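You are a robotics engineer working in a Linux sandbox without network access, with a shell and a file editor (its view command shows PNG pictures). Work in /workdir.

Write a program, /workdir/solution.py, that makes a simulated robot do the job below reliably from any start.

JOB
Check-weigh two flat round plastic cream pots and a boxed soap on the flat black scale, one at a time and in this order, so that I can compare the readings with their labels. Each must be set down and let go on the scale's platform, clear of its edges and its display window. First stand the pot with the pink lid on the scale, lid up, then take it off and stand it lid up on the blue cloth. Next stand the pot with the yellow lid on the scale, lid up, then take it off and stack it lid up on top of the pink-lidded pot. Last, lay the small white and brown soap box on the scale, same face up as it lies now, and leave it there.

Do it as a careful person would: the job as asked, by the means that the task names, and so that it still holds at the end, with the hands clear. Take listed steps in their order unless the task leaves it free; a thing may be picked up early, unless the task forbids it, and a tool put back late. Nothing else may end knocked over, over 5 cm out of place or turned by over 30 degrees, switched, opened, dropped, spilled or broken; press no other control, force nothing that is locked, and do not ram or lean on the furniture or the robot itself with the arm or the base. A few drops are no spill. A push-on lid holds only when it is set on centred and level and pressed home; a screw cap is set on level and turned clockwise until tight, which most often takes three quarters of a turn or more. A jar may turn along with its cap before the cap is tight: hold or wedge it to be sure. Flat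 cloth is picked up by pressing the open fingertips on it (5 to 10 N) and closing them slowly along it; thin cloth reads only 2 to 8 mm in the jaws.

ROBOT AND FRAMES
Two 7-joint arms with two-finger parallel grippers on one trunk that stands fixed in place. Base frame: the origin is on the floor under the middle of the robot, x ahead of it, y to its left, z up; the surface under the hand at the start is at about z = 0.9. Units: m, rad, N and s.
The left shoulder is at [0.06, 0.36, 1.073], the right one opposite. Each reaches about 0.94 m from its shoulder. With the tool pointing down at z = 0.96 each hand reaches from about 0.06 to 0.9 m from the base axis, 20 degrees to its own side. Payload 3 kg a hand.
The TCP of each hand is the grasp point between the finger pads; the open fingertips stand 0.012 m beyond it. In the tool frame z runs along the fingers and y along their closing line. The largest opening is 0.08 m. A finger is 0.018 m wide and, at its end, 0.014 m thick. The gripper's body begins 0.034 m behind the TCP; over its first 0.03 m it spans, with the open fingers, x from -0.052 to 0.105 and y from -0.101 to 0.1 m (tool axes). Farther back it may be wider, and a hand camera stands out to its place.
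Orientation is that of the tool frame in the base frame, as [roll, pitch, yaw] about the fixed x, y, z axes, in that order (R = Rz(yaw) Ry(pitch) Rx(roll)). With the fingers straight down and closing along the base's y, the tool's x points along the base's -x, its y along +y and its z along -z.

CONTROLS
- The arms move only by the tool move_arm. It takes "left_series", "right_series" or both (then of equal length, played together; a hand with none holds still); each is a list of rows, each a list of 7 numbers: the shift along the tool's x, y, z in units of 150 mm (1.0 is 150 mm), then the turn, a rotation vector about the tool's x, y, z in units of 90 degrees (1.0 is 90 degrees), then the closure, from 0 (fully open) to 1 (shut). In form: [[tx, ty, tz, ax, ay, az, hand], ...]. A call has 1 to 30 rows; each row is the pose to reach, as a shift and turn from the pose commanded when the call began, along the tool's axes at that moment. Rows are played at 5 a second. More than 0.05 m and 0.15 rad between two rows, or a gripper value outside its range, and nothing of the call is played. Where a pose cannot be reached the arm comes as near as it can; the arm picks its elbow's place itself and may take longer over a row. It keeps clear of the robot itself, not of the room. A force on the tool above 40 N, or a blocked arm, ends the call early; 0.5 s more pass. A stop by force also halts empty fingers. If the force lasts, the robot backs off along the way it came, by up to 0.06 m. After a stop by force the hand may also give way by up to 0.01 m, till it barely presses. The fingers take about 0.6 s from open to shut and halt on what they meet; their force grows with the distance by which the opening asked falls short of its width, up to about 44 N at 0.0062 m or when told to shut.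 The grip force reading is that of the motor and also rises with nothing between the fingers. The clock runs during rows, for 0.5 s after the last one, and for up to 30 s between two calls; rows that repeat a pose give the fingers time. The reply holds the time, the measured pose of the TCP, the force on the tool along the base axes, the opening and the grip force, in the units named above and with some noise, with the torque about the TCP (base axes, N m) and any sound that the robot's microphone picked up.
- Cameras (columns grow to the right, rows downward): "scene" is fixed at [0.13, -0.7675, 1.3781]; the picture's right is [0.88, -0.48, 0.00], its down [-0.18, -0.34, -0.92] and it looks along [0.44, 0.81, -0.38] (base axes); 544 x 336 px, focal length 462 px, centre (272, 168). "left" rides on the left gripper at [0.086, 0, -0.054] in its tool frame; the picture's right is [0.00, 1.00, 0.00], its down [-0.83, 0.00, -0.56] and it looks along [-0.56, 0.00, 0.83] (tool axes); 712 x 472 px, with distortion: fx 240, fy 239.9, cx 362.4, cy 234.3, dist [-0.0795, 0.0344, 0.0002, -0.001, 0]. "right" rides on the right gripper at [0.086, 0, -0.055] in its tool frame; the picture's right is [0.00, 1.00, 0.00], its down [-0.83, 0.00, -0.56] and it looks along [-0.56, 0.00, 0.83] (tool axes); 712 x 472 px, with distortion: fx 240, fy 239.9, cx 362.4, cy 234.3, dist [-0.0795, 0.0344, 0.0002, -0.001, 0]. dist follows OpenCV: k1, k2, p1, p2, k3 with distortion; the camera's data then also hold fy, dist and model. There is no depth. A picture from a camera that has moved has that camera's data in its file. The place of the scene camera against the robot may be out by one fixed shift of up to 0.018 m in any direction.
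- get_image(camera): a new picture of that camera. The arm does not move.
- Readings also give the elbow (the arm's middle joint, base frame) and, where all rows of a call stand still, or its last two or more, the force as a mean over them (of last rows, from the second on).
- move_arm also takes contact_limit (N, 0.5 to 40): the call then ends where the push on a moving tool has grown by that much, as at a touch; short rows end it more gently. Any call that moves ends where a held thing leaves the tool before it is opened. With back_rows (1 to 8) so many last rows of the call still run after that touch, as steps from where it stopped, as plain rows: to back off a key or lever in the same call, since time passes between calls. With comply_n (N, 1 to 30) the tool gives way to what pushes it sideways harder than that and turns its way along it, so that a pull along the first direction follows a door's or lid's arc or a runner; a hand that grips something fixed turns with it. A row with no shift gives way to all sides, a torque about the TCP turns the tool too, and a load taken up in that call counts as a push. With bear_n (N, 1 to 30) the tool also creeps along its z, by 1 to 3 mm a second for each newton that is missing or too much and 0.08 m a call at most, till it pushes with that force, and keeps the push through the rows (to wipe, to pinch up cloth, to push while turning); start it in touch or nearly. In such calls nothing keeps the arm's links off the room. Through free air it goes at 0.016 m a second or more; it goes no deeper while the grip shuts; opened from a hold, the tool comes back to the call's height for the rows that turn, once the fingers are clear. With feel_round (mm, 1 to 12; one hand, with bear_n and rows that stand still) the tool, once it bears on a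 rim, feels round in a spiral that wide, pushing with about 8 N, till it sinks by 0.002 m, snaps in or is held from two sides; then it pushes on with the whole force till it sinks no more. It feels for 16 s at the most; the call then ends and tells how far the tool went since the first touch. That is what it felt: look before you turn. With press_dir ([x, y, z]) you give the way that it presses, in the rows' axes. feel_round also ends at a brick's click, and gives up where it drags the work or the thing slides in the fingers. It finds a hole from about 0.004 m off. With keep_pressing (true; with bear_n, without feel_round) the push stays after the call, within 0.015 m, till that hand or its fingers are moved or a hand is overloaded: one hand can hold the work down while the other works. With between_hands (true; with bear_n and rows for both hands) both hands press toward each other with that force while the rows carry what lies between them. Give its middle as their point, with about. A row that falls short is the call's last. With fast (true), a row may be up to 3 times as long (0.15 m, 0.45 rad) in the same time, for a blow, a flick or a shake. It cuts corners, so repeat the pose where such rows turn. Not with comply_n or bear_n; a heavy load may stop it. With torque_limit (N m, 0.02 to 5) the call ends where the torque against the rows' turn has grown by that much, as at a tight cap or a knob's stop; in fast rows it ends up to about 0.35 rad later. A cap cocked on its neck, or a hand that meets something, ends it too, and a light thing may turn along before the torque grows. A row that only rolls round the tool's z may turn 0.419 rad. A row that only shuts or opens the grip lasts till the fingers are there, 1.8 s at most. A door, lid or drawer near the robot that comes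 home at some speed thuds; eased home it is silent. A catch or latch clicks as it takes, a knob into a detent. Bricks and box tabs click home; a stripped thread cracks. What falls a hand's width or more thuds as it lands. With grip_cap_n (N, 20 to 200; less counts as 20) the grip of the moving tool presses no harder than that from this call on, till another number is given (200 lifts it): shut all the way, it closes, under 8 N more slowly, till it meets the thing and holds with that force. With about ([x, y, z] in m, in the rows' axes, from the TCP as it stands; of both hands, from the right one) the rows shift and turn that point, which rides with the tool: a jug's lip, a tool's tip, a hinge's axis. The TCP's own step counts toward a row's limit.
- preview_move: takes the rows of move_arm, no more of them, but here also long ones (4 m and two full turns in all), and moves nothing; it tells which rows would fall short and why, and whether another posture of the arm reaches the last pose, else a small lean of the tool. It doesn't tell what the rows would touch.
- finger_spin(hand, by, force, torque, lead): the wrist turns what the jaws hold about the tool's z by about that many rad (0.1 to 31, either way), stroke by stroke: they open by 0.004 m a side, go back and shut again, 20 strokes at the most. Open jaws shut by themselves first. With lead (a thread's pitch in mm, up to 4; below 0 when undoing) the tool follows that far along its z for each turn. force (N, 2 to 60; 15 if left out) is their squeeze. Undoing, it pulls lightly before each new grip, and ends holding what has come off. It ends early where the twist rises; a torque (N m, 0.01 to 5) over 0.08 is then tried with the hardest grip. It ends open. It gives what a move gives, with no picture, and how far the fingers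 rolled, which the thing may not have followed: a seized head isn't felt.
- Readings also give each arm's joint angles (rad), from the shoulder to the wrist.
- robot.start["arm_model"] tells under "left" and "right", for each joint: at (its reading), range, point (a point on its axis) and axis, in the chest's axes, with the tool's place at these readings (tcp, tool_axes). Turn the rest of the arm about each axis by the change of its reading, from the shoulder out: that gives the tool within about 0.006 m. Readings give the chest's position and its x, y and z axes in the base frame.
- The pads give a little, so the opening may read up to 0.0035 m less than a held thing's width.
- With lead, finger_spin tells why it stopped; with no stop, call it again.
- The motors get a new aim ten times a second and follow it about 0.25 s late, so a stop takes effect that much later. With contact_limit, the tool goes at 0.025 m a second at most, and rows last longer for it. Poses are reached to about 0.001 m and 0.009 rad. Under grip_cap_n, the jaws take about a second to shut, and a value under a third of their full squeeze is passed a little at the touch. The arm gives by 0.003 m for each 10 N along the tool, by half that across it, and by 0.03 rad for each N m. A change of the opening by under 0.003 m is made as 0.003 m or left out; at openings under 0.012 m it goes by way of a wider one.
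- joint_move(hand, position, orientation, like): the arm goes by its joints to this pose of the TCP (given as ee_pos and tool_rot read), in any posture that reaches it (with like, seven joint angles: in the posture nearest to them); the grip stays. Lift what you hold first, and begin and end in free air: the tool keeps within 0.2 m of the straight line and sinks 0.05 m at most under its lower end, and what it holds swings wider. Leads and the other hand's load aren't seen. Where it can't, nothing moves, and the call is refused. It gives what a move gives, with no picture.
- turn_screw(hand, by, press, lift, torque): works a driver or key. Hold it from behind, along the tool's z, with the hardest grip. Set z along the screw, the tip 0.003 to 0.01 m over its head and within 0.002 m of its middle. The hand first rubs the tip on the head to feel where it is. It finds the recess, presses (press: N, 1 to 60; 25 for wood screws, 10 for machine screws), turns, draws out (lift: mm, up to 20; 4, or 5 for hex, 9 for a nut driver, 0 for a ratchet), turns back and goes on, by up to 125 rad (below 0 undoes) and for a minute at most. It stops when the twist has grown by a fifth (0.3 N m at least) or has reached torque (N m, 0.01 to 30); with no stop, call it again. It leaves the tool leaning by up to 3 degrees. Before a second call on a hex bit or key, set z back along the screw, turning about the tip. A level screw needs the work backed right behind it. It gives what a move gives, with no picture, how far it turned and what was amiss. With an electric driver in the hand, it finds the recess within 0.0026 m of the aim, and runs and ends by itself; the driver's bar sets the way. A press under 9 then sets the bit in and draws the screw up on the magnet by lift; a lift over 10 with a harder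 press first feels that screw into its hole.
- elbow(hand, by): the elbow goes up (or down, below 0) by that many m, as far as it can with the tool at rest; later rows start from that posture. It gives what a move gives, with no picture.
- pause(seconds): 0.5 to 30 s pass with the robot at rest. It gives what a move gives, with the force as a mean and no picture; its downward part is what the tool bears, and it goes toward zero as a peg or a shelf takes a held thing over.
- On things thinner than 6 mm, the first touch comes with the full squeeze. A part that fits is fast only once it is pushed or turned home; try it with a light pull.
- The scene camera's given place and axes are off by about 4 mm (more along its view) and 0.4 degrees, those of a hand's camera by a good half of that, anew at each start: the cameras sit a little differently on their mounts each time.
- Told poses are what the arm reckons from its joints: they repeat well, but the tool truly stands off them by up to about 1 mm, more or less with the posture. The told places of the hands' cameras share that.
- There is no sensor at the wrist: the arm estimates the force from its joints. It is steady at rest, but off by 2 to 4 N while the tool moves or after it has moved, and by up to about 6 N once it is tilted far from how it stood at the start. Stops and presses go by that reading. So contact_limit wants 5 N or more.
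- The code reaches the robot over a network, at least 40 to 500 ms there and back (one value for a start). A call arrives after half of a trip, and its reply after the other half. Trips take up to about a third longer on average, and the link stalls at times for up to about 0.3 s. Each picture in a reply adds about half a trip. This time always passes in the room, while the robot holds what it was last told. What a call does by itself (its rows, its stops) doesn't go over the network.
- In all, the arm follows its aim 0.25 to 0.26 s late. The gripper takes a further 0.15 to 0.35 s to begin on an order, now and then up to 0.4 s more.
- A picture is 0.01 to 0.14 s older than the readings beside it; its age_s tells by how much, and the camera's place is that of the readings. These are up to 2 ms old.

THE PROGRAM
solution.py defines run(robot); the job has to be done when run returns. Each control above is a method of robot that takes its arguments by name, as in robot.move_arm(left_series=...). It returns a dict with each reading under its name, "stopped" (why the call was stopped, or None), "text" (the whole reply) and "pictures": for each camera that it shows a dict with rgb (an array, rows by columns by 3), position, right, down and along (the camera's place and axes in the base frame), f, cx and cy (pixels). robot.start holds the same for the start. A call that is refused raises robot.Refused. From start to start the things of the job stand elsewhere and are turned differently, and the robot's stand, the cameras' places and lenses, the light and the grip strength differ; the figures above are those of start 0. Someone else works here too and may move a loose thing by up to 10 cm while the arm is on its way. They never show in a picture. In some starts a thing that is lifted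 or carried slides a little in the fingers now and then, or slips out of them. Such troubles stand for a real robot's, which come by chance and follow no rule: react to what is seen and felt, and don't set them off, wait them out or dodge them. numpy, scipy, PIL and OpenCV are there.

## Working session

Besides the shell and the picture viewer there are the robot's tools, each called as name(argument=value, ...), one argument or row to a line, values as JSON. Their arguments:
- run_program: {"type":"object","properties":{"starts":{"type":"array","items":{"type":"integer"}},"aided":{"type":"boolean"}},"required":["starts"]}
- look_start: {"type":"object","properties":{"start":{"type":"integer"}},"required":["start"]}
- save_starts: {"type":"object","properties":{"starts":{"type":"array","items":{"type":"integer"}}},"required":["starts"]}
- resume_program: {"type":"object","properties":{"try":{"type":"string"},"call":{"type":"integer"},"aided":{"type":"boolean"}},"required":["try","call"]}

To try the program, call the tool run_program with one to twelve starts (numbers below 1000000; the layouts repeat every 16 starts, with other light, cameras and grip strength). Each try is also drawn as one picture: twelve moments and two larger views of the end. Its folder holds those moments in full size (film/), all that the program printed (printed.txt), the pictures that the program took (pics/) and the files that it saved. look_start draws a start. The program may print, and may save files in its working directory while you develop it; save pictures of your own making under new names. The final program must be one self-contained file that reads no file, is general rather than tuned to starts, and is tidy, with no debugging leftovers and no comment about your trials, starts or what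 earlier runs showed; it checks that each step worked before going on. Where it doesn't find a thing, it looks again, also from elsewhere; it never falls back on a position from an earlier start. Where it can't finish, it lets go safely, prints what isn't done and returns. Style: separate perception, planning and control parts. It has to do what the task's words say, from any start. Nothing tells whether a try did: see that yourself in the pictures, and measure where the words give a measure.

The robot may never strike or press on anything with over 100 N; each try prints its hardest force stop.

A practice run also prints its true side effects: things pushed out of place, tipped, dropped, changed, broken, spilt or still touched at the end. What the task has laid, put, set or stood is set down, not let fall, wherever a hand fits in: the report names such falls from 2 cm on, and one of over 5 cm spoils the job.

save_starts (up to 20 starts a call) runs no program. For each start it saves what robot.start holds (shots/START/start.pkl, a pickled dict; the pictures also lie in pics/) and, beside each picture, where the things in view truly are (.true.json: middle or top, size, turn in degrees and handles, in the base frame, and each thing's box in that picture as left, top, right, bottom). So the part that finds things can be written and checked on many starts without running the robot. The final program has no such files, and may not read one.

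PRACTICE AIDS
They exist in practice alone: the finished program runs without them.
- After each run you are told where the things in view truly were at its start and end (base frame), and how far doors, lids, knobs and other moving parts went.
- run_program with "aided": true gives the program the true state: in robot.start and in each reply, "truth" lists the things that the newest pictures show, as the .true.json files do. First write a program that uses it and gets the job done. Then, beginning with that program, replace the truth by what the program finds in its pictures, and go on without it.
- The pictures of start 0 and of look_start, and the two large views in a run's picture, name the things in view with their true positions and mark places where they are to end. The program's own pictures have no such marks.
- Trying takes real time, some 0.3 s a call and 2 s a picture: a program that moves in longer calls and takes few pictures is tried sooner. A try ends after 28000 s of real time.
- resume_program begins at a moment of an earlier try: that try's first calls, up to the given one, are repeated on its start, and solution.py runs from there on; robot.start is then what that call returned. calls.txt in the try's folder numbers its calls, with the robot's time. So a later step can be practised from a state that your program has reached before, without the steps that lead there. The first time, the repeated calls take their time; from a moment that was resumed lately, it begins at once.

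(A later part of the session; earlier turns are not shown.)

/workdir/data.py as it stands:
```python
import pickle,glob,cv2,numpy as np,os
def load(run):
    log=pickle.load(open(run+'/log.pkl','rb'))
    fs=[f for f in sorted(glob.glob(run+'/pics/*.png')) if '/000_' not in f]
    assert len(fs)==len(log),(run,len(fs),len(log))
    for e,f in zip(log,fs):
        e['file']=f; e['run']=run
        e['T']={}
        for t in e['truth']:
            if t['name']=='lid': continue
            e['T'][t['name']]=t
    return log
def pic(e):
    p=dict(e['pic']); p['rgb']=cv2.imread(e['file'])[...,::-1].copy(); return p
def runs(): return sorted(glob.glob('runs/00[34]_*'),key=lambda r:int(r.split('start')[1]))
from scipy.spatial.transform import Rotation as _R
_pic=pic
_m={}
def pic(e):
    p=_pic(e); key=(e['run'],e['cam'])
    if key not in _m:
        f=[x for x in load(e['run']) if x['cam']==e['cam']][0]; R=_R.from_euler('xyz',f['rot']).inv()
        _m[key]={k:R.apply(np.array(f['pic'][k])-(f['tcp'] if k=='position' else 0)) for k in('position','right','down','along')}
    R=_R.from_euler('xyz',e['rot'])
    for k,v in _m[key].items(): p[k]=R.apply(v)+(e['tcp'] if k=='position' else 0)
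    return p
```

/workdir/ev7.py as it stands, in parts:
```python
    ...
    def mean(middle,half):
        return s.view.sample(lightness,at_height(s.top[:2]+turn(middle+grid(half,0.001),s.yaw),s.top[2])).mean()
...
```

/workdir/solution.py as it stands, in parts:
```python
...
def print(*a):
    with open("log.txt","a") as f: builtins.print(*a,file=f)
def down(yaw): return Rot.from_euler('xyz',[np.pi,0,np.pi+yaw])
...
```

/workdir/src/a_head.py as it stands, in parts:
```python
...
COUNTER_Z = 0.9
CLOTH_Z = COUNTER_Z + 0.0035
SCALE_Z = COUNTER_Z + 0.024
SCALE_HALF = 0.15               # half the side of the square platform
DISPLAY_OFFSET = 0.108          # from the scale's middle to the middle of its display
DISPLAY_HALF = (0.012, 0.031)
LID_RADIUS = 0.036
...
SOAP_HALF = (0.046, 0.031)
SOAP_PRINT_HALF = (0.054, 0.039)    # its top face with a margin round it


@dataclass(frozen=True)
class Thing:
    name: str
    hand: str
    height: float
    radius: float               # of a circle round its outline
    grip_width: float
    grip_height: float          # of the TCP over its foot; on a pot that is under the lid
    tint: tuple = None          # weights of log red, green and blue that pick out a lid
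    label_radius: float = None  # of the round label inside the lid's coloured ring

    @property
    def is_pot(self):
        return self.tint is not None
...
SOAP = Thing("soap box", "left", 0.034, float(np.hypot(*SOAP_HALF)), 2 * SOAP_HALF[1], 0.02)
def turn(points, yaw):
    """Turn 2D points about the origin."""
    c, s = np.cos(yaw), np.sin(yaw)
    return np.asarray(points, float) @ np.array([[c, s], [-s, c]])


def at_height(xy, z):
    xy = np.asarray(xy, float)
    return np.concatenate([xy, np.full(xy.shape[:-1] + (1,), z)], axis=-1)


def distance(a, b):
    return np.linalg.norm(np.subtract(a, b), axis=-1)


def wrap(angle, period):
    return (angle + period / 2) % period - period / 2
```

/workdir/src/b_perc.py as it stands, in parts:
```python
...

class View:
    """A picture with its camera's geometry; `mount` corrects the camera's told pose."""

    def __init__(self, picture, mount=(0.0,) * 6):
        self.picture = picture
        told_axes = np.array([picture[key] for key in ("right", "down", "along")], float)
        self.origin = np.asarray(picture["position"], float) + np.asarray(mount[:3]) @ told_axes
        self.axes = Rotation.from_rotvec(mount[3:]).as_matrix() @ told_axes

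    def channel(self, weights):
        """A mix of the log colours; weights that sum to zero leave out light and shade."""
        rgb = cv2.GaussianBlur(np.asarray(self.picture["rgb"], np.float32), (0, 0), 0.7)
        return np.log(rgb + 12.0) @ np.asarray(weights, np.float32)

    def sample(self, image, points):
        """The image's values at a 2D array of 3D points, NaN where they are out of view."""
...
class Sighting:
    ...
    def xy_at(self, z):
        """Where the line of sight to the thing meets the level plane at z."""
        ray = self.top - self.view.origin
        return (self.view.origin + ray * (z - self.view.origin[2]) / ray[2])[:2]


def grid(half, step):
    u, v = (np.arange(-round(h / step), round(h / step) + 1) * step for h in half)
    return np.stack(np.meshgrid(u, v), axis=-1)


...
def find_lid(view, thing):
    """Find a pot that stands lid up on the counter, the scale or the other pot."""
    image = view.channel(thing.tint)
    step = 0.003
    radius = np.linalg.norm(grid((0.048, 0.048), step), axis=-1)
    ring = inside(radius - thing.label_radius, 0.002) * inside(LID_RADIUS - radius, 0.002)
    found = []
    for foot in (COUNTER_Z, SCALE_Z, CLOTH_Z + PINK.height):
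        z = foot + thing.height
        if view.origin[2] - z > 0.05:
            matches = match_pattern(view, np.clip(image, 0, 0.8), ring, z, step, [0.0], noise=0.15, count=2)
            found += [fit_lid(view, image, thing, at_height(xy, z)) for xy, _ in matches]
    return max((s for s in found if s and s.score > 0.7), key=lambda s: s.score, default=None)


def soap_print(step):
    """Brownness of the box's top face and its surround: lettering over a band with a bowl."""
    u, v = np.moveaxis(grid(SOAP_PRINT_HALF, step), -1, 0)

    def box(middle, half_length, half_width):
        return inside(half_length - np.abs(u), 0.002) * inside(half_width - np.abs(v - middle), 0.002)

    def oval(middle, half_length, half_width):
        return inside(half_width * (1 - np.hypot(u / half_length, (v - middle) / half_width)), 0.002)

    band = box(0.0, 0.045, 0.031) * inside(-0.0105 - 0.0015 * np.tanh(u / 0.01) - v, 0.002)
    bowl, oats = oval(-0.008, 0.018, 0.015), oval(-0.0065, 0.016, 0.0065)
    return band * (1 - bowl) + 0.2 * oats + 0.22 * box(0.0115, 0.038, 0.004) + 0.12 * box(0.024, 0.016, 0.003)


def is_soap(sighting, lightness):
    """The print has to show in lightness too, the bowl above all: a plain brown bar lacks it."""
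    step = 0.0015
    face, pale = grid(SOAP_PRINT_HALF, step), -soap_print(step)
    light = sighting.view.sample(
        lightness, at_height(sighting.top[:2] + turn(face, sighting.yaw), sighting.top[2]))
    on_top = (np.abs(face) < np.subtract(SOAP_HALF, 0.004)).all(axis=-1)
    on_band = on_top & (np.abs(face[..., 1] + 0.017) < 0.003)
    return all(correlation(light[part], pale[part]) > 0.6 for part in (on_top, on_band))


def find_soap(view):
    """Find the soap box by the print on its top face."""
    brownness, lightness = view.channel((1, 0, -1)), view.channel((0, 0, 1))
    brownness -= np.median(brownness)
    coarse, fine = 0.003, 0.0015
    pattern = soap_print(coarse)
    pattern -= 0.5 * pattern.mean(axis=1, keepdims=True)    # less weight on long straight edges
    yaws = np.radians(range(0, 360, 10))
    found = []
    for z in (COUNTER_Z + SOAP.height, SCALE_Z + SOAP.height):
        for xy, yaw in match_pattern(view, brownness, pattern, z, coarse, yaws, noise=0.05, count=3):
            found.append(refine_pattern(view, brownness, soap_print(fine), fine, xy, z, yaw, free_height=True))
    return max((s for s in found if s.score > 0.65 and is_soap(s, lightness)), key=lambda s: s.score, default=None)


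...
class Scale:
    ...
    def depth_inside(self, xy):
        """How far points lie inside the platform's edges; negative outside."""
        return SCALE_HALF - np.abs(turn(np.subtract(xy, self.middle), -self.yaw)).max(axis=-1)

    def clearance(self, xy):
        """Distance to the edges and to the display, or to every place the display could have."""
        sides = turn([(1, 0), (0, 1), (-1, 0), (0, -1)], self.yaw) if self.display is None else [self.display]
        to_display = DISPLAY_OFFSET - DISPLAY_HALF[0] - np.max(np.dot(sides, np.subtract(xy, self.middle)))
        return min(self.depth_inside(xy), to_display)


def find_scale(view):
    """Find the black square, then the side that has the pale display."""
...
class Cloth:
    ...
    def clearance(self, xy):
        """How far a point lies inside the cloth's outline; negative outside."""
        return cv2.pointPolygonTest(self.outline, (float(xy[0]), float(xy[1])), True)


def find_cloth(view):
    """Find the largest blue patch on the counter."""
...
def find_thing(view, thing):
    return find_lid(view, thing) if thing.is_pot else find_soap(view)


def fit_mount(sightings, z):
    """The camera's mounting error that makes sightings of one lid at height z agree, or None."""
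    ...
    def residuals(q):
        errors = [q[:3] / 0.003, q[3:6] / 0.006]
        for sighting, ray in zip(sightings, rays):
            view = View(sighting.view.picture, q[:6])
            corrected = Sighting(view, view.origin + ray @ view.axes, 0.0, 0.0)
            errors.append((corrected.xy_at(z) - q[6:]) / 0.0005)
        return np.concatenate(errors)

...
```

View /tmp/a.png

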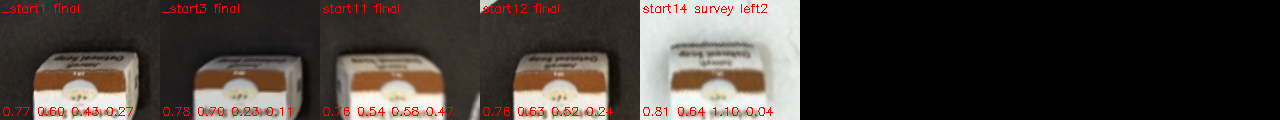

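```bash
cd /workdir; python3 - <<'E'
s=open('src/b_perc.py').read()
a=s.index('def is_soap'); b=s.index('def find_soap')
s=s[:a]+'''def is_soap(sighting, lightness):
    """The bowl and the lettering have to show: a plain brown bar has neither."""

    def light(middle, half):
        patch = sighting.top[:2] + turn(middle + grid(half, 0.001), sighting.yaw)
        return sighting.view.sample(lightness, at_height(patch, sighting.top[2])).mean()

    band = np.max([light((u, -0.02), (0.008, 0.004)) for u in (-0.03, 0.03)])
    bowl = light((0, -0.016), (0.007, 0.003))
    title = light((0, 0.011), (0.036, 0.002))
    white = np.min([light((0, v), (0.036, 0.001)) for v in (0.003, 0.0185)])
    return bowl - band > 0.12 and white - band > 0.15 and white - title > 0.05


'''+s[b:]
s=s.replace("s.score > 0.65 and is_soap","s.score > 0.68 and is_soap")
s=s.replace("grid(SOAP_PRINT_HALF, step)","grid(np.add(SOAP_HALF, 0.008), step)")
a=s.index('class View'); b=s.index('    def channel')
s=s[:a]+'''@dataclass
class View:
    """A picture with the place and the axes (right, down, along) of its camera."""
    picture: dict
    origin: np.ndarray
    axes: np.ndarray

    def corrected(self, error):
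        """The same view with the camera shifted and turned in its own axes."""
        return View(self.picture, self.origin + error[:3] @ self.axes,
                    Rotation.from_rotvec(error[3:]).as_matrix() @ self.axes)

'''+s[b:]
s=s.replace("view = View(sighting.view.picture, q[:6])","view = sighting.view.corrected(q[:6])")
s=s.replace('''def soap_print(step):''','''def lid_shows_under_hand(view, thing, top):
    """Past a held pot the near edge of the lid below shows, and that colour nowhere beside it."""
    offsets = grid((0.09, 0.09), 0.002)
    radius = np.linalg.norm(offsets, axis=-1)
    back = view.origin[:2] - top[:2]
    toward_camera = offsets @ back / np.linalg.norm(back)
    coloured = view.sample(view.channel(thing.tint), at_height(top[:2] + offsets, top[2])) > 0.35
    edge = (toward_camera > 0.028) & (radius < LID_RADIUS)
    beside = (toward_camera > 0.015) & (radius > 0.056)
    return coloured[edge].mean() > 0.5 and coloured[beside].mean() < 0.04


def soap_print(step):''')
open('src/b_perc.py','w').write(s)
s=open('src/a_head.py').read()
s=s.replace("SOAP_PRINT_HALF = (0.054, 0.039)    # its top face with a margin round it\n","")
open('src/a_head.py','w').write(s)
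E
cat > src/c_plan.py <<'E'
# ======================================================================================
# Planning: what stands where, how to grip it, where it goes and along which way
# ======================================================================================

COUNTER, CLOTH, SCALE, PINK_LID = "the counter", "the blue cloth", "the scale", "the pink-lidded pot"

FINGERTIP = 0.012               # from the TCP to the fingers' ends
HOVER = 0.055                   # of the TCP over a thing's top for a close look
TRAVEL_Z = 1.08                 # at which an empty hand crosses the counter
OVERLOOK_Z = 1.2                # from which a hand's camera sees the whole scale or cloth
CARRY_CLEARANCE = 0.022         # under a carried thing; leaves room for it to slide in the fingers
STACK_TOLERANCE = 0.006
YAW_RANGE = {"left": (-1.9, 1.5), "right": (-0.9, 1.9)}
REST = {"left": (0.40, 0.52, 1.2), "right": (0.42, -0.3, 1.2)}
SURVEY = {"left": [(0.42, 0.25, 1.27), (0.40, 0.45, 1.24), (0.55, 0.33, 1.24), (0.36, 0.13, 1.27)],
          "right": [(0.48, -0.28, 1.27), (0.62, -0.36, 1.24), (0.36, -0.36, 1.27), (0.45, 0.0, 1.24)]}


@dataclass
class Pose:
    xy: np.ndarray
    foot: float                 # height of the thing's underside
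    yaw: float
    support: str                # None if it rests on something unknown


class Reach:
    """Where an arm gets to with its fingers pointing down."""

    def __init__(self, start, side):
        model = start["arm_model"][side]
        shoulder, elbow, wrist = (np.array(model["point"][joint]) for joint in (1, 3, 4))
        self.shoulder = np.array(start["chest position"]) + shoulder @ np.array(start["chest axes"])
        self.span = 0.972 * (distance(shoulder, elbow) + distance(elbow, wrist))
        hand = model["tcp"] - wrist
        self.drop = hand @ model["tool_axes"][2]
        self.lead = np.sqrt(hand @ hand - self.drop ** 2)

    def nearest(self, point):
        """The point itself, or the one at its height that is just in reach."""
        offset = np.subtract(point[:2], self.shoulder[:2])
        limit = self.lead + np.sqrt(self.span ** 2 - (point[2] + self.drop - self.shoulder[2]) ** 2)
        return at_height(self.shoulder[:2] + offset * min(1.0, limit / np.linalg.norm(offset)), point[2])

    def overlook(self, xy):
        return self.nearest((xy[0] - 0.05, xy[1], OVERLOOK_Z))


class Layout:
    """Where everything was last seen."""

    def __init__(self):
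        self.scale = None
        self.cloth = None
        self.poses = {}

    def level(self, support):
        if support == PINK_LID:
            return self.poses[PINK].foot + PINK.height
        return {COUNTER: COUNTER_Z, CLOTH: CLOTH_Z, SCALE: SCALE_Z}[support]

    def covers(self, support, xy):
        if support == PINK_LID:
            return distance(xy, self.poses[PINK].xy) < LID_RADIUS
        if support == SCALE:
            return self.scale.depth_inside(xy) > 0
        return support == COUNTER or self.cloth.clearance(xy) > 0

    def record(self, thing, sighting):
        """Stand a sighted thing on the support that fits both its place and its apparent size."""
        foot = sighting.top[2] - thing.height
        slack = 0.004 + 0.08 * distance(sighting.top, sighting.view.origin)
        pose = Pose(sighting.top[:2], foot, sighting.yaw, None)
        for support in [PINK_LID] * (thing is YELLOW and PINK in self.poses) + [SCALE, CLOTH, COUNTER]:
            xy = sighting.xy_at(self.level(support) + thing.height)
            if abs(foot - self.level(support)) < slack and self.covers(support, xy):
                pose = Pose(xy, self.level(support), sighting.yaw, support)
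                break
        self.poses[thing] = pose
        return pose

    def fits(self, thing, support, xy):
        """Would the thing be well placed at xy, with room to spare all round?"""
        if support == PINK_LID:
            return distance(xy, self.poses[PINK].xy) < STACK_TOLERANCE
        surface = self.scale if support == SCALE else self.cloth
        return surface.clearance(xy) > thing.radius + 0.01

    def is_placed(self, thing, support):
        pose = self.poses[thing]
        return pose.support == support and self.fits(thing, support, pose.xy)

    def skyline(self, points, margin, without):
        """The height of whatever known thing lies within the margin of each point."""
        tops = np.where(self.scale.depth_inside(points) > -margin, SCALE_Z, COUNTER_Z)
        for thing, pose in self.poses.items():
            if thing is not without:
                near = distance(points, pose.xy) < thing.radius + margin
                tops = np.where(near, np.maximum(tops, pose.foot + thing.height), tops)
        return tops


def plan_spot(layout, support, reach):
    """The middle of the support's free area, or as near to it as the arm gets."""
    if support == PINK_LID:
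        return layout.poses[PINK].xy
    if support == CLOTH:
        middle = layout.cloth.middle
    elif layout.scale.display is None:
        middle = layout.scale.middle
    else:
        middle = layout.scale.middle - 0.02 * layout.scale.display
    return reach.nearest(at_height(middle, TRAVEL_Z))[:2]


def plan_grasp(layout, thing, present_yaw):
    """The TCP and yaw at which the open fingers get deepest round the thing without landing on another."""
    pose = layout.poses[thing]
    if thing.is_pot:
        yaws = [0.0, 0.4, -0.4, 0.8, -0.8, 1.2, 1.6, 1.9]
    else:
        yaws = sorted(wrap(pose.yaw, np.pi) + np.pi * np.array([-1, 0, 1]), key=lambda y: abs(y - present_yaw))
    lowest, highest = YAW_RANGE[thing.hand]
    fingers = [(x, side * y) for x in (-0.009, 0.009) for y in (0.04, 0.058) for side in (-1, 1)]

    def height(yaw):
        below = layout.skyline(pose.xy + turn(fingers, yaw), 0.005, thing).max()
        return max(pose.foot + thing.grip_height, below + FINGERTIP + 0.002)

    yaw = min((y for y in yaws if lowest <= y <= highest), key=height)
    return at_height(pose.xy, height(yaw)), yaw


def plan_carry(layout, thing, start_xy, end_xy, end_level):
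    """Places of a carried thing's underside: a straight, low way that rises over what is in it."""
    count = int(distance(start_xy, end_xy) / 0.02) + 2
    points = np.linspace(start_xy, end_xy, count)
    needed = np.maximum(layout.skyline(points, 0.075, thing), SCALE_Z)
    needed[-1] = max(needed[-1], end_level)
    ramps = needed[None, :] - 0.7 * distance(points[:, None], points[None, :])
    return np.column_stack([points, ramps.max(axis=1) + CARRY_CLEARANCE])


E
cat > src/d_ctrl.py <<'E'
# ======================================================================================
# Control: one arm with its gripper and camera
# ======================================================================================

GRIP_FORCE = 20
TOUCH_FORCE = 5
ROWS_PER_CALL = 22
TURN_PER_ROW = 0.12
FREE_STEP, CARRY_STEP, LIFT_STEP, TOUCH_STEP = 0.04, 0.025, 0.012, 0.002     # per row of 0.2 s


class Unfinished(Exception):
    """The job cannot go on."""


def fingers_down(yaw):
    return Rotation.from_euler("xyz", [np.pi, 0, np.pi + yaw])


class Arm:
    def __init__(self, robot, side):
        self.robot, self.side = robot, side
        self.reply = robot.start
        self.closure = 0.0
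        self.reach = Reach(robot.start, side)
        picture, to_tool = robot.start["pictures"][side], self.rotation.inv()
        self.camera_place = to_tool.apply(picture["position"] - self.tcp)
        self.camera_axes = to_tool.apply([picture[axis] for axis in ("right", "down", "along")])
        self.camera_error = np.zeros(6)

    @property
    def tcp(self):
        return np.array(self.reply[f"{self.side}_ee_pos"])

    @property
    def rotation(self):
        return Rotation.from_euler("xyz", self.reply[f"{self.side}_tool_rot"])

    @property
    def yaw(self):
        return wrap(self.reply[f"{self.side}_tool_rot"][2] - np.pi, 2 * np.pi)

    @property
    def opening(self):
        return self.reply[f"{self.side}_gripper_width"]

    def wait(self, seconds):
        self.reply = self.robot.pause(seconds=seconds)

    def look(self):
        """A new picture, posed from the TCP so that it shares the fingers' frame."""
        self.wait(0.5)
        picture = self.robot.get_image(camera=self.side)["pictures"][self.side]
        view = View(picture, self.tcp + self.rotation.apply(self.camera_place), self.rotation.apply(self.camera_axes))
        return view.corrected(self.camera_error)

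    def play(self, rows, **options):
        self.reply = self.robot.move_arm(**{f"{self.side}_series": rows}, **options)
        return not self.reply["stopped"]

    def follow(self, waypoints, yaw, step, **options):
        """Pass through the waypoints while turning to the yaw; False if the move was stopped."""
        corners = np.vstack([self.tcp, waypoints])
        lengths = np.r_[0, np.cumsum(distance(corners[1:], corners[:-1]))]
        count = int(max(lengths[-1] / step, abs(yaw - self.yaw) / TURN_PER_ROW)) + 1
        stations = np.linspace(0, lengths[-1], count + 1)[1:]
        points = np.column_stack([np.interp(stations, lengths, axis) for axis in corners.T])
        yaws = np.linspace(self.yaw, yaw, count + 1)[1:]
        for part in np.array_split(np.arange(count), -(-count // ROWS_PER_CALL)):
            to_tool = self.rotation.inv()
            rows = [[*(to_tool.apply(points[i] - self.tcp) / 0.15).tolist(),
                     *((to_tool * fingers_down(yaws[i])).as_rotvec() / (np.pi / 2)).tolist(),
                     self.closure] for i in part]
            if not self.play(rows, **options):
                return False
        return True

    def settle(self, point, yaw):
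        """Take out what is left of the error after a longer move; False if the arm can't."""
        for _ in range(3):
            if distance(self.tcp, point) < 0.0012 and abs(self.yaw - yaw) < 0.02:
                return True
            if not self.follow([point], yaw, LIFT_STEP):
                return False
        return distance(self.tcp, point) < 0.003 and abs(self.yaw - yaw) < 0.05

    def travel(self, point, yaw=0.0):
        """Move the empty hand, by way of a safe height unless the place is close by."""
        point = np.asarray(point, float)
        way = [point]
        if distance(self.tcp[:2], point[:2]) > 0.03:
            way = [at_height(p[:2], max(p[2], TRAVEL_Z)) for p in (self.tcp, point)] + way
        if not self.follow(way, yaw, FREE_STEP):
            raise Unfinished(f"the {self.side} arm was stopped on its way: {self.reply['stopped']}")

    def rise(self, z):
        """Go straight up; False if the move was stopped."""
        return z <= self.tcp[2] or self.follow([at_height(self.tcp[:2], z)], self.yaw, LIFT_STEP)

    def lower(self, point, yaw, expected_z, step=TOUCH_STEP):
        """Go down to the point or to a touch; True at a touch. One above expected_z is tried again."""
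        before = np.inf
        for _ in range(6):
            if self.follow([point], yaw, step, contact_limit=TOUCH_FORCE):
                return False
            if self.tcp[2] < expected_z + 0.003 or before - self.tcp[2] < 0.001:
                break
            before = self.tcp[2]
        return True

    def set_grip(self, closure):
        self.closure = closure
        self.play([[0.0] * 6 + [closure]] * 2, grip_cap_n=GRIP_FORCE)

    def holds(self, thing):
        return self.closure > 0 and abs(self.opening - thing.grip_width) < 0.006

    def release(self):
        for _ in range(3):
            self.set_grip(0.0)
            if self.opening > 0.078:
                return
        raise Unfinished(f"the {self.side} gripper does not open")


E
cat > src/e_job.py <<'E'
# ======================================================================================
# The job: look, move, check, and try again where a step did not work
# ======================================================================================

ATTEMPTS = 5
READING_TIME = 3.0              # seconds for which each reading is left on show


@dataclass
class Load:
    """A thing in the fingers."""
    thing: Thing
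    origin: Pose
    grip_height: float


class Job:
    def __init__(self, robot):
        self.arms = {side: Arm(robot, side) for side in ("left", "right")}
        self.layout = Layout()
        self.load = None

    def steps(self):
        return [
            ("find the scale, the cloth and the pots", self.prepare),
            ("weigh the pink-lidded pot", lambda: self.weigh(PINK)),
            ("stand the pink-lidded pot on the blue cloth", lambda: self.bring(PINK, CLOTH)),
            ("weigh the yellow-lidded pot", lambda: self.weigh(YELLOW)),
            ("stack the yellow-lidded pot on the pink-lidded one", self.stack),
            ("lay the soap box on the scale", lambda: self.weigh(SOAP)),
            ("check the stack once more", lambda: self.ensure(YELLOW, PINK_LID)),
        ]

    # ---- looking

    def search(self, arm, find, name, near=None):
        """Look from one place after another till `find` sees something."""
        spots = list(SURVEY[arm.side])
        if near is not None:
            spots = [arm.reach.overlook(near + offset) for offset in ((0, 0), (-0.06, -0.05), (0.08, -0.03))] + spots
        for spot in spots:
            arm.travel(arm.reach.nearest(spot))
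            found = find(arm.look())
            if found:
                return found
        raise Unfinished(f"the {name} is nowhere to be seen the right way up")

    def locate(self, thing):
        """Find a thing from above, first around the place where it was last seen."""
        last = self.layout.poses.get(thing)
        sighting = self.search(self.arms[thing.hand], lambda view: find_thing(view, thing), thing.name,
                               last.xy if last else None)
        self.layout.record(thing, sighting)
        return sighting

    def hover_point(self, thing):
        pose = self.layout.poses[thing]
        return at_height(pose.xy, pose.foot + thing.height + HOVER)

    def prepare(self):
        left, right = self.arms["left"], self.arms["right"]
        self.layout.scale = self.search(left, find_scale, "scale")
        left.travel(REST["left"])
        self.layout.cloth = self.search(right, find_cloth, "blue cloth")
        self.locate(YELLOW)
        self.locate(PINK)
        self.calibrate(right, PINK)

    def calibrate(self, arm, thing):
        """The open fingers barely clear a lid: true up the camera on one, seen from several sides."""
        for _ in range(3):
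            sightings = [self.locate(thing)]
            for yaw in (0.8, -0.8, 0.0):
                arm.travel(self.hover_point(thing), yaw)
                sightings.append(find_thing(arm.look(), thing))
            error = fit_mount(sightings, self.layout.poses[thing].foot + thing.height) if all(sightings) else None
            if error is not None:
                arm.camera_error = error
                return
        print("The hand camera could not be trued up; going on with its told place.")

    def look_closely(self, thing, yaw):
        """Look from just over the thing, and from a little aside if glare hides it; True if seen."""
        arm, hover = self.arms[thing.hand], self.hover_point(thing)
        for offset in ((0, 0, 0), (-0.025, 0.0, 0.07), (0.0, -0.025, 0.03)):
            arm.travel(arm.reach.nearest(hover + offset), yaw)
            sighting = find_thing(arm.look(), thing)
            if sighting:
                self.layout.record(thing, sighting)
                return not (thing.is_pot and any(offset))
        self.locate(thing)
        return False

    def is_in_place(self, thing, support):
        """Look from above at the thing and at what it should stand on."""
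        sighting = self.locate(thing)
        if support == SCALE:
            self.layout.scale = find_scale(sighting.view) or self.layout.scale
        elif support == CLOTH:
            self.layout.cloth = find_cloth(sighting.view) or self.layout.cloth
        self.layout.record(thing, sighting)
        return self.layout.is_placed(thing, support)

    # ---- handling

    def line_up(self, thing):
        """Hover over the thing till a close look shows it where it was expected; gives the grasp."""
        arm = self.arms[thing.hand]
        if thing not in self.layout.poses:
            self.locate(thing)
        for _ in range(ATTEMPTS):
            aim, aim_yaw = plan_grasp(self.layout, thing, arm.yaw)
            if not self.look_closely(thing, aim_yaw):
                continue
            grasp, yaw = plan_grasp(self.layout, thing, arm.yaw)
            if distance(grasp[:2], aim[:2]) < 0.012 and abs(yaw - aim_yaw) < 0.15:
                if not arm.settle(self.hover_point(thing), yaw):
                    raise Unfinished(f"the {thing.name} is out of reach")
                return grasp, yaw
        raise Unfinished(f"no steady close view of the {thing.name} was to be had")

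    def take(self, thing):
        """Close the fingers on the thing; True if they hold it as planned."""
        arm = self.arms[thing.hand]
        grasp, yaw = self.line_up(thing)
        pose, hover = self.layout.poses[thing], self.hover_point(thing)
        if arm.lower(grasp, yaw, grasp[2], step=0.005):
            arm.rise(arm.tcp[2] + 0.002)
        if arm.tcp[2] - FINGERTIP < pose.foot + thing.height - 0.006:
            arm.set_grip(1.0)
            if arm.holds(thing):
                self.load = Load(thing, pose, arm.tcp[2] - pose.foot)
                return True
            arm.release()
        arm.rise(hover[2])
        return False

    def still_held(self):
        self.arms[self.load.thing.hand].wait(1.0)
        return self.arms[self.load.thing.hand].holds(self.load.thing)

    def carry(self, xy, level):
        """Lift the load and carry it to just over xy; False if it was lost or met something."""
        thing = self.load.thing
        arm = self.arms[thing.hand]
        way = plan_carry(self.layout, thing, arm.tcp[:2], xy, level) + (0, 0, self.load.grip_height)
        return (arm.rise(way[0, 2]) and arm.holds(thing)
                and arm.follow(way[1:], 0.0, CARRY_STEP) and arm.holds(thing)
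                and arm.settle(way[-1], 0.0))

    def touch_down(self, xy, level):
        """Lower the load; True if it comes to rest at about that level."""
        arm = self.arms[self.load.thing.hand]
        resting_z = level + self.load.grip_height
        touched = arm.lower(at_height(xy, resting_z - 0.015), 0.0, resting_z)
        return touched and arm.tcp[2] < resting_z + CARRY_CLEARANCE and self.still_held()

    def let_go(self):
        """Open the fingers and draw them straight up off the load."""
        thing, grip_height = self.load.thing, self.load.grip_height
        arm = self.arms[thing.hand]
        self.layout.poses[thing] = Pose(arm.tcp[:2], arm.tcp[2] - grip_height, arm.yaw, None)
        arm.release()
        self.load = None
        arm.rise(self.hover_point(thing)[2])

    def abandon_carry(self):
        """Put the load back where it came from, or clear the hand if it has slipped out."""
        thing, origin = self.load.thing, self.load.origin
        arm = self.arms[thing.hand]
        if self.still_held():
            self.carry(origin.xy, origin.foot)
        if arm.opening > 0.01:
            arm.lower(at_height(arm.tcp[:2], COUNTER_Z + FINGERTIP), arm.yaw, COUNTER_Z, step=0.003)
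        else:
            arm.rise(arm.tcp[2] + 0.03)
        self.let_go()

    def line_up_on_base(self):
        """With the other pot in hand, sight the pink lid from beside it and move over it."""
        arm = self.arms[YELLOW.hand]
        for offset in ((0, 0.1), (0, 0.1), (-0.08, 0.12), (0.02, 0.18), (0, -0.1)):
            level = self.layout.level(PINK_LID)
            beside = arm.reach.nearest(at_height(self.layout.poses[PINK].xy + offset, TRAVEL_Z))
            if not self.carry(beside[:2], level):
                return False
            sighting = find_lid(arm.look(), PINK)
            if sighting:
                base, level = self.layout.record(PINK, sighting), self.layout.level(PINK_LID)
                if not self.carry(base.xy, level):
                    return False
                if lid_shows_under_hand(arm.look(), PINK, at_height(base.xy, level)):
                    return True
        return False

    def deliver(self, support):
        """Carry the load to its spot on the support and lower it; True once it rests there."""
        thing = self.load.thing
        if support == PINK_LID and not self.line_up_on_base():
            return False
        spot, level = plan_spot(self.layout, support, self.arms[thing.hand].reach), self.layout.level(support)
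        if support != PINK_LID and not self.carry(spot, level):
            return False
        return self.touch_down(spot, level)

    # ---- steps

    def bring(self, thing, support):
        """Set the thing down on the support, let go of it and see that it is well placed."""
        for _ in range(ATTEMPTS):
            if not self.take(thing):
                print(f"No hold on the {thing.name}; looking again.")
            elif not self.deliver(support):
                print(f"The {thing.name} did not get to {support} in the fingers; looking again.")
                self.abandon_carry()
                self.locate(thing)
            else:
                self.let_go()
                if self.is_in_place(thing, support):
                    return
                print(f"The {thing.name} is not well placed on {support}; taking it again.")
        raise Unfinished(f"the {thing.name} could not be set on {support}")

    def ensure(self, thing, support):
        if not self.is_in_place(thing, support):
            print(f"The {thing.name} is no longer well placed on {support}; putting it back.")
            self.bring(thing, support)

    def weigh(self, thing):
        self.bring(thing, SCALE)
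        self.arms[thing.hand].wait(READING_TIME)

    def stack(self):
        self.ensure(PINK, CLOTH)
        self.bring(YELLOW, PINK_LID)

    def withdraw(self):
        """Set down whatever is still held and take both hands clear."""
        if self.load:
            self.abandon_carry()
        for side, arm in self.arms.items():
            arm.travel(REST[side])


def run(robot):
    job = Job(robot)
    to_do = job.steps()
    try:
        while to_do:
            name, step = to_do[0]
            step()
            print(f"Done: {name}.")
            to_do.pop(0)
    except (Unfinished, robot.Refused) as trouble:
        print(f"Stopped: {trouble}. Not done: {'; '.join(name for name, _ in to_do)}.")
    try:
        job.withdraw()
    except (Unfinished, robot.Refused) as trouble:
        print(f"The hands could not be taken clear: {trouble}.")
E
cat > src/z_log.py <<'E'


import pickle as _pk
class _Spy:
    def __init__(s,r): s._r=r; s.start=r.start; s.Refused=r.Refused; s.log=[]; s.last=r.start
    def __getattr__(s,n):
        f=getattr(s._r,n)
        def g(**kw):
            r=f(**kw)
            with open('log.txt','a') as o:
                if n=='get_image':
                    h=kw['camera']; o.write('look %s\n'%h)
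                    s.log.append(dict(tag='',cam=h,pic={k:v for k,v in r['pictures'][h].items() if k!='rgb'},truth=r.get('truth',[]),tcp=s.last[h+'_ee_pos'],rot=s.last[h+'_tool_rot'],width=s.last[h+'_gripper_width'])); _pk.dump(s.log,open('log.pkl','wb'))
                else:
                    s.last=r
                    if n=='move_arm':
                        h='left' if 'left_series' in kw else 'right'
                        o.write('%s %s n=%d %s %s yaw=%.3f F=%s w=%s %s %s\n'%(r['clock'],h,len(kw[h+'_series']),'touch' if 'contact_limit' in kw else '',r[h+'_ee_pos'],wrap(r[h+'_tool_rot'][2]-np.pi,2*np.pi),r[h+'_ft_force'],r[h+'_gripper_width'],(r['stopped'] or '')[:110],[x for x in r['text'].split('\n') if 'sound' in x or 'hear' in x or 'short' in x] or ''))
            return r
        return g
_rec=Layout.record
def _record(self,thing,s):
    p=_rec(self,thing,s)
    with open('log.txt','a') as o: o.write('   seen %s %s foot=%.4f (size %.4f) yaw=%.1f %s score=%.2f\n'%(thing.name,p.xy.round(4),p.foot,s.top[2]-thing.height,np.degrees(p.yaw),p.support,s.score))
    return p
Layout.record=_record
_run=run
def run(robot): _run(_Spy(robot))
E
cat > build.sh <<'E'
#!/bin/sh
# usage: build.sh [extra files]
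cd /workdir; cat src/a_head.py src/b_perc.py src/c_plan.py src/d_ctrl.py src/e_job.py > final.py; cat final.py "$@" > solution.py; python3 -c "import ast;ast.parse(open('solution.py').read())"
E
chmod +x build.sh; ./build.sh src/z_log.py
cat >> data.py <<'E'
def view(e):
    import final
    p=pic(e) if 'file' in e else e
    return final.View(p,np.array(p['position'],float),np.array([p[k] for k in('right','down','along')],float))
E
python3 - <<'E'
from data import *; from final import *
for r in runs():
    e=[x for x in load(r) if x['tag'].startswith('above stack')][0]; t=np.array(e['T']['face cream jar']['centre'])+[0,0,0.028]; v=view(e)
    print(r[-7:],[int(lid_shows_under_hand(v,PINK,t+[*d,0])) for d in [(0,0),(.003,0),(-.003,0),(0,.004),(.025,0),(-.025,0),(0,.025),(0,-.025),(.05,0),(-.06,0),(0.02,0.02),(-0.02,0.02)]])
E
```

```text
_start1 [1, 1, 1, 1, 0, 0, 1, 1, 0, 0, 0, 0]
_start2 [1, 1, 1, 1, 0, 0, 1, 1, 0, 0, 0, 0]
_start3 [1, 1, 1, 1, 0, 0, 1, 1, 0, 0, 0, 0]
_start4 [1, 1, 1, 1, 0, 0, 1, 1, 0, 0, 0, 0]
_start5 [1, 1, 0, 1, 0, 0, 0, 0, 0, 0, 0, 0]
_start6 [1, 1, 1, 1, 0, 0, 1, 1, 0, 0, 0, 0]
_start7 [1, 1, 1, 1, 0, 0, 1, 1, 0, 0, 0, 0]
_start8 [1, 1, 1, 1, 0, 0, 1, 1, 0, 0, 0, 0]
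_start9 [1, 1, 1, 1, 0, 0, 1, 1, 0, 0, 0, 0]
start10 [1, 1, 1, 1, 0, 0, 1, 1, 0, 0, 0, 0]
start11 [1, 1, 0, 1, 0, 0, 1, 1, 0, 0, 0, 0]
start12 [1, 1, 1, 1, 0, 0, 1, 1, 0, 0, 0, 0]
start14 [1, 1, 1, 1, 0, 0, 1, 1, 0, 0, 0, 0]
```

run_program(
  starts=[0,3,11],
)

```text
start 0: the program ran to its end; ended at 198 s after 125 calls; force stops 0; side effects: none; picture: runs/006_start0/film.png
truly, at the start (base frame, m): face cream jar middle [0.44, -0.1, 0.925], turned -90.0 degrees; bathroom scale pan top [0.475, 0.205, 0.924], turned -90.0 degrees; blue cleaning cloth middle [0.735, -0.34, 0.903], its own corners [[0.627, -0.208, 0.909], [0.602, -0.44, 0.903], [0.837, -0.462, 0.905], [0.86, -0.235, 0.904]], 100% lying open; small cream jar middle [0.48, -0.24, 0.925], turned -90.0 degrees; soap box middle [0.527, 0.47, 0.917], turned -150.0 degrees; lid middle [0.48, -0.24, 0.948], turned -90.0 degrees; lid middle [0.44, -0.1, 0.948], turned -90.0 degrees; bathroom scale middle [0.457, 0.205, 0.912], turned -90.0 degrees; dryer switch middle [0.733, 0.21, 0.957], slid to -0.0 (shut 0.0, open 0.012); sapphire ring middle [0.688, 0.413, 0.906], turned -50.0 degrees; ring dish middle [0.68, 0.43, 0.909], turned -90.0 degrees; hair dryer middle [0.726, 0.164, 0.931], turned -90.0 degrees; gold band ring middle [0.675, 0.444, 0.906], turned -50.0 degrees; comb middle [0.74, -0.095, 0.902], turned -38.0 degrees; orange toothbrush middle [0.716, -0.027, 0.904], turned 65.0 degrees; cleaner start key middle [0.759, 0.558, 0.97], slid to -0.0 (shut 0.0, open 0.002)
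truly, at the end (base frame, m): face cream jar middle [0.739, -0.343, 0.928], turned -90.0 degrees; bathroom scale pan top [0.475, 0.205, 0.924], turned -90.0 degrees; blue cleaning cloth middle [0.735, -0.34, 0.903], its own corners [[0.627, -0.208, 0.909], [0.602, -0.44, 0.903], [0.837, -0.462, 0.905], [0.86, -0.235, 0.904]], 100% lying open; small cream jar middle [0.74, -0.345, 0.981], turned -89.0 degrees; soap box middle [0.475, 0.206, 0.941], turned -180.0 degrees; lid middle [0.74, -0.345, 1.005], turned -89.0 degrees; gold bangle middle [0.65, 0.6, 0.902], turned -50.0 degrees; lid middle [0.739, -0.343, 0.952], turned -90.0 degrees; gold band ring middle [0.675, 0.444, 0.906], turned -50.0 degrees; ring dish middle [0.68, 0.43, 0.909], turned -90.0 degrees; sapphire ring middle [0.688, 0.413, 0.906], turned -50.0 degrees; cleaner start key middle [0.759, 0.558, 0.97], slid to -0.0 (shut 0.0, open 0.002); bathroom scale middle [0.457, 0.205, 0.912], turned -90.0 degrees; tumbler middle [0.66, 0.76, 0.946], turned -90.0 degrees
truly, parts that move: dryer switch slides from 0 (shut) to 12 (open) mm: -0 at the start, -0 to -0 on the way, -0 at the end; cleaner start key slides from 0 (shut) to 2 (open) mm: -0 at the start, -0 to -0 on the way, -0 at the end; top dressing drawer slides from 0 (shut) to 420 (open) mm: 0 at the start, 0 to 0 on the way, 0 at the end; spray bottle trigger turns from 0 (shut) to 20 (open) degrees: -0 at the start, -0 to -0 on the way, -0 at the end; cleaner lid turns from 0 (shut) to 100 (open) degrees: -0 at the start, -0 to -0 on the way, -0 at the end
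Done: find the scale, the cloth and the pots.
Done: weigh the pink-lidded pot.
Done: stand the pink-lidded pot on the blue cloth.
Done: weigh the yellow-lidded pot.
Done: stack the yellow-lidded pot on the pink-lidded one.
Done: lay the soap box on the scale.
Done: check the stack once more.

start 3: the program ran to its end; ended at 221 s after 125 calls; force stops 0; side effects: none; picture: runs/006_start3/film.png
truly, at the start (base frame, m): face cream jar middle [0.49, -0.15, 0.925], turned -90.0 degrees; bathroom scale pan top [0.525, 0.155, 0.924], turned -90.0 degrees; blue cleaning cloth middle [0.785, -0.39, 0.903], its own corners [[0.677, -0.258, 0.909], [0.652, -0.49, 0.903], [0.887, -0.512, 0.905], [0.91, -0.285, 0.904]], 100% lying open; small cream jar middle [0.53, -0.29, 0.925], turned -90.0 degrees; soap box middle [0.421, 0.418, 0.917], turned -88.0 degrees; lid middle [0.53, -0.29, 0.948], turned -90.0 degrees; bathroom scale middle [0.507, 0.155, 0.912], turned -90.0 degrees; lid middle [0.49, -0.15, 0.948], turned -90.0 degrees; dryer switch middle [0.783, 0.16, 0.957], slid to -0.0 (shut 0.0, open 0.012); hair dryer middle [0.776, 0.115, 0.931], turned -90.0 degrees
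truly, at the end (base frame, m): face cream jar middle [0.78, -0.39, 0.929], turned -90.0 degrees; bathroom scale pan top [0.525, 0.155, 0.924], turned -90.0 degrees; blue cleaning cloth middle [0.785, -0.39, 0.903], its own corners [[0.677, -0.258, 0.909], [0.652, -0.49, 0.903], [0.887, -0.512, 0.905], [0.91, -0.285, 0.904]], 100% lying open; small cream jar middle [0.782, -0.392, 0.981], turned -90.0 degrees; soap box middle [0.531, 0.155, 0.941], turned 1.0 degrees; lid middle [0.782, -0.392, 1.005], turned -90.0 degrees; gold bangle middle [0.7, 0.55, 0.902], turned -50.0 degrees; lid middle [0.78, -0.391, 0.952], turned -90.0 degrees
truly, parts that move: dryer switch slides from 0 (shut) to 12 (open) mm: -0 at the start, -0 to -0 on the way, -0 at the end; top dressing drawer slides from 0 (shut) to 420 (open) mm: 0 at the start, 0 to 0 on the way, 0 at the end; spray bottle trigger turns from 0 (shut) to 20 (open) degrees: -0 at the start, -0 to -0 on the way, -0 at the end
Done: find the scale, the cloth and the pots.
Done: weigh the pink-lidded pot.
Done: stand the pink-lidded pot on the blue cloth.
Done: weigh the yellow-lidded pot.
Done: stack the yellow-lidded pot on the pink-lidded one.
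Done: lay the soap box on the scale.
Done: check the stack once more.

start 11: the program ran to its end; ended at 199 s after 124 calls; force stops 0; side effects: none; picture: runs/006_start11/film.png
truly, at the start (base frame, m): face cream jar middle [0.54, -0.1, 0.925], turned -90.0 degrees; bathroom scale pan top [0.575, 0.205, 0.924], turned -90.0 degrees; blue cleaning cloth middle [0.835, -0.34, 0.903], its own corners [[0.727, -0.208, 0.909], [0.702, -0.44, 0.903], [0.937, -0.462, 0.905], [0.96, -0.235, 0.904]], 100% lying open; small cream jar middle [0.58, -0.24, 0.925], turned -90.0 degrees; soap box middle [0.604, 0.478, 0.917], turned -163.0 degrees; bathroom scale middle [0.557, 0.205, 0.912], turned -90.0 degrees; lid middle [0.58, -0.24, 0.948], turned -90.0 degrees; lid middle [0.54, -0.1, 0.948], turned -90.0 degrees; dryer switch middle [0.833, 0.21, 0.957], slid to -0.0 (shut 0.0, open 0.012); sapphire ring middle [0.788, 0.413, 0.906], turned -50.0 degrees; ring dish middle [0.78, 0.43, 0.909], turned -90.0 degrees; gold band ring middle [0.775, 0.444, 0.906], turned -50.0 degrees; hair dryer middle [0.826, 0.165, 0.931], turned -90.0 degrees
truly, at the end (base frame, m): face cream jar middle [0.812, -0.341, 0.928], turned -90.0 degrees; bathroom scale pan top [0.575, 0.205, 0.924], turned -90.0 degrees; blue cleaning cloth middle [0.835, -0.34, 0.903], its own corners [[0.727, -0.208, 0.909], [0.702, -0.44, 0.903], [0.937, -0.462, 0.905], [0.96, -0.235, 0.904]], 100% lying open; small cream jar middle [0.815, -0.342, 0.981], turned -90.0 degrees; soap box middle [0.579, 0.205, 0.941], turned 180.0 degrees; lid middle [0.815, -0.342, 1.005], turned -90.0 degrees
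truly, parts that move: dryer switch slides from 0 (shut) to 12 (open) mm: -0 at the start, -0 to -0 on the way, -0 at the end; top dressing drawer slides from 0 (shut) to 420 (open) mm: 0 at the start, 0 to 0 on the way, 0 at the end; spray bottle trigger turns from 0 (shut) to 20 (open) degrees: -0 at the start, -0 to -0 on the way, -0 at the end; cleaner start key slides from 0 (shut) to 2 (open) mm: -0 at the start, -0 to -0 on the way, -0 at the end; cleaner lid turns from 0 (shut) to 100 (open) degrees: -0 at the start, -0 to -0 on the way, -0 at the end
Done: find the scale, the cloth and the pots.
Done: weigh the pink-lidded pot.
Done: stand the pink-lidded pot on the blue cloth.
Done: weigh the yellow-lidded pot.
Done: stack the yellow-lidded pot on the pink-lidded one.
Done: lay the soap box on the scale.
Done: check the stack once more.
```

```bash
cd /workdir; ls; ls runs | tail -20; wc -l src/*.py; cat src/a_head.py
```

```text
build.sh
collect.py
data.py
ev2.py
ev3.py
ev4.py
ev5.py
ev6.py
ev7.py
ev_lid.py
final.py
geo.py
mont.py
perc.py
pics
runs
shots
soapmean.npz
solution.py
src
start0
002_start0
003_start1
003_start14
003_start3
004_start10
004_start11
004_start12
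004_start2
004_start4
004_start5
004_start6
004_start7
004_start8
004_start9
005_start13
006_start0
006_start11
006_start3
   68 src/a_head.py
  326 src/b_perc.py
  143 src/c_plan.py
  125 src/d_ctrl.py
  259 src/e_job.py
   28 src/z_log.py
  949 total
"""Check-weigh two cream pots and a boxed soap, one at a time, on the flat black scale.

The right hand handles the pots and the left hand the soap. Each thing is found with the
hand's own camera, carried low, set down by touch and looked at again before the next step.
Lengths are in metres and angles in radians; places are in the base frame.
"""
from dataclasses import dataclass

import cv2
import numpy as np
from scipy.optimize import least_squares, minimize
from scipy.spatial.transform import Rotation

# ======================================================================================
# The things of the job
# ======================================================================================

COUNTER_Z = 0.9
CLOTH_Z = COUNTER_Z + 0.0035
SCALE_Z = COUNTER_Z + 0.024
SCALE_HALF = 0.15               # half the side of the square platform
DISPLAY_OFFSET = 0.108          # from the scale's middle to the middle of its display
DISPLAY_HALF = (0.012, 0.031)
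LID_RADIUS = 0.036
LID_RIM_RADIUS = 0.035          # of the lid's top face
SOAP_HALF = (0.046, 0.031)


@dataclass(frozen=True)
class Thing:
    name: str
    hand: str
    height: float
    radius: float               # of a circle round its outline
    grip_width: float
    grip_height: float          # of the TCP over its foot; on a pot that is under the lid
    tint: tuple = None          # weights of log red, green and blue that pick out a lid
    label_radius: float = None  # of the round label inside the lid's coloured ring

    @property
    def is_pot(self):
        return self.tint is not None


PINK = Thing("pink-lidded pot", "right", 0.053, LID_RADIUS, 0.064, 0.028, (1.5, -2.55, 1.05), 0.0222)
YELLOW = Thing("yellow-lidded pot", "right", 0.053, LID_RADIUS, 0.064, 0.028, (-0.8, 1.6, -0.8), 0.0247)
SOAP = Thing("soap box", "left", 0.034, float(np.hypot(*SOAP_HALF)), 2 * SOAP_HALF[1], 0.02)


def turn(points, yaw):
    """Turn 2D points about the origin."""
    c, s = np.cos(yaw), np.sin(yaw)
    return np.asarray(points, float) @ np.array([[c, s], [-s, c]])


def at_height(xy, z):
    xy = np.asarray(xy, float)
    return np.concatenate([xy, np.full(xy.shape[:-1] + (1,), z)], axis=-1)


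def distance(a, b):
    return np.linalg.norm(np.subtract(a, b), axis=-1)


def wrap(angle, period):
    return (angle + period / 2) % period - period / 2
```

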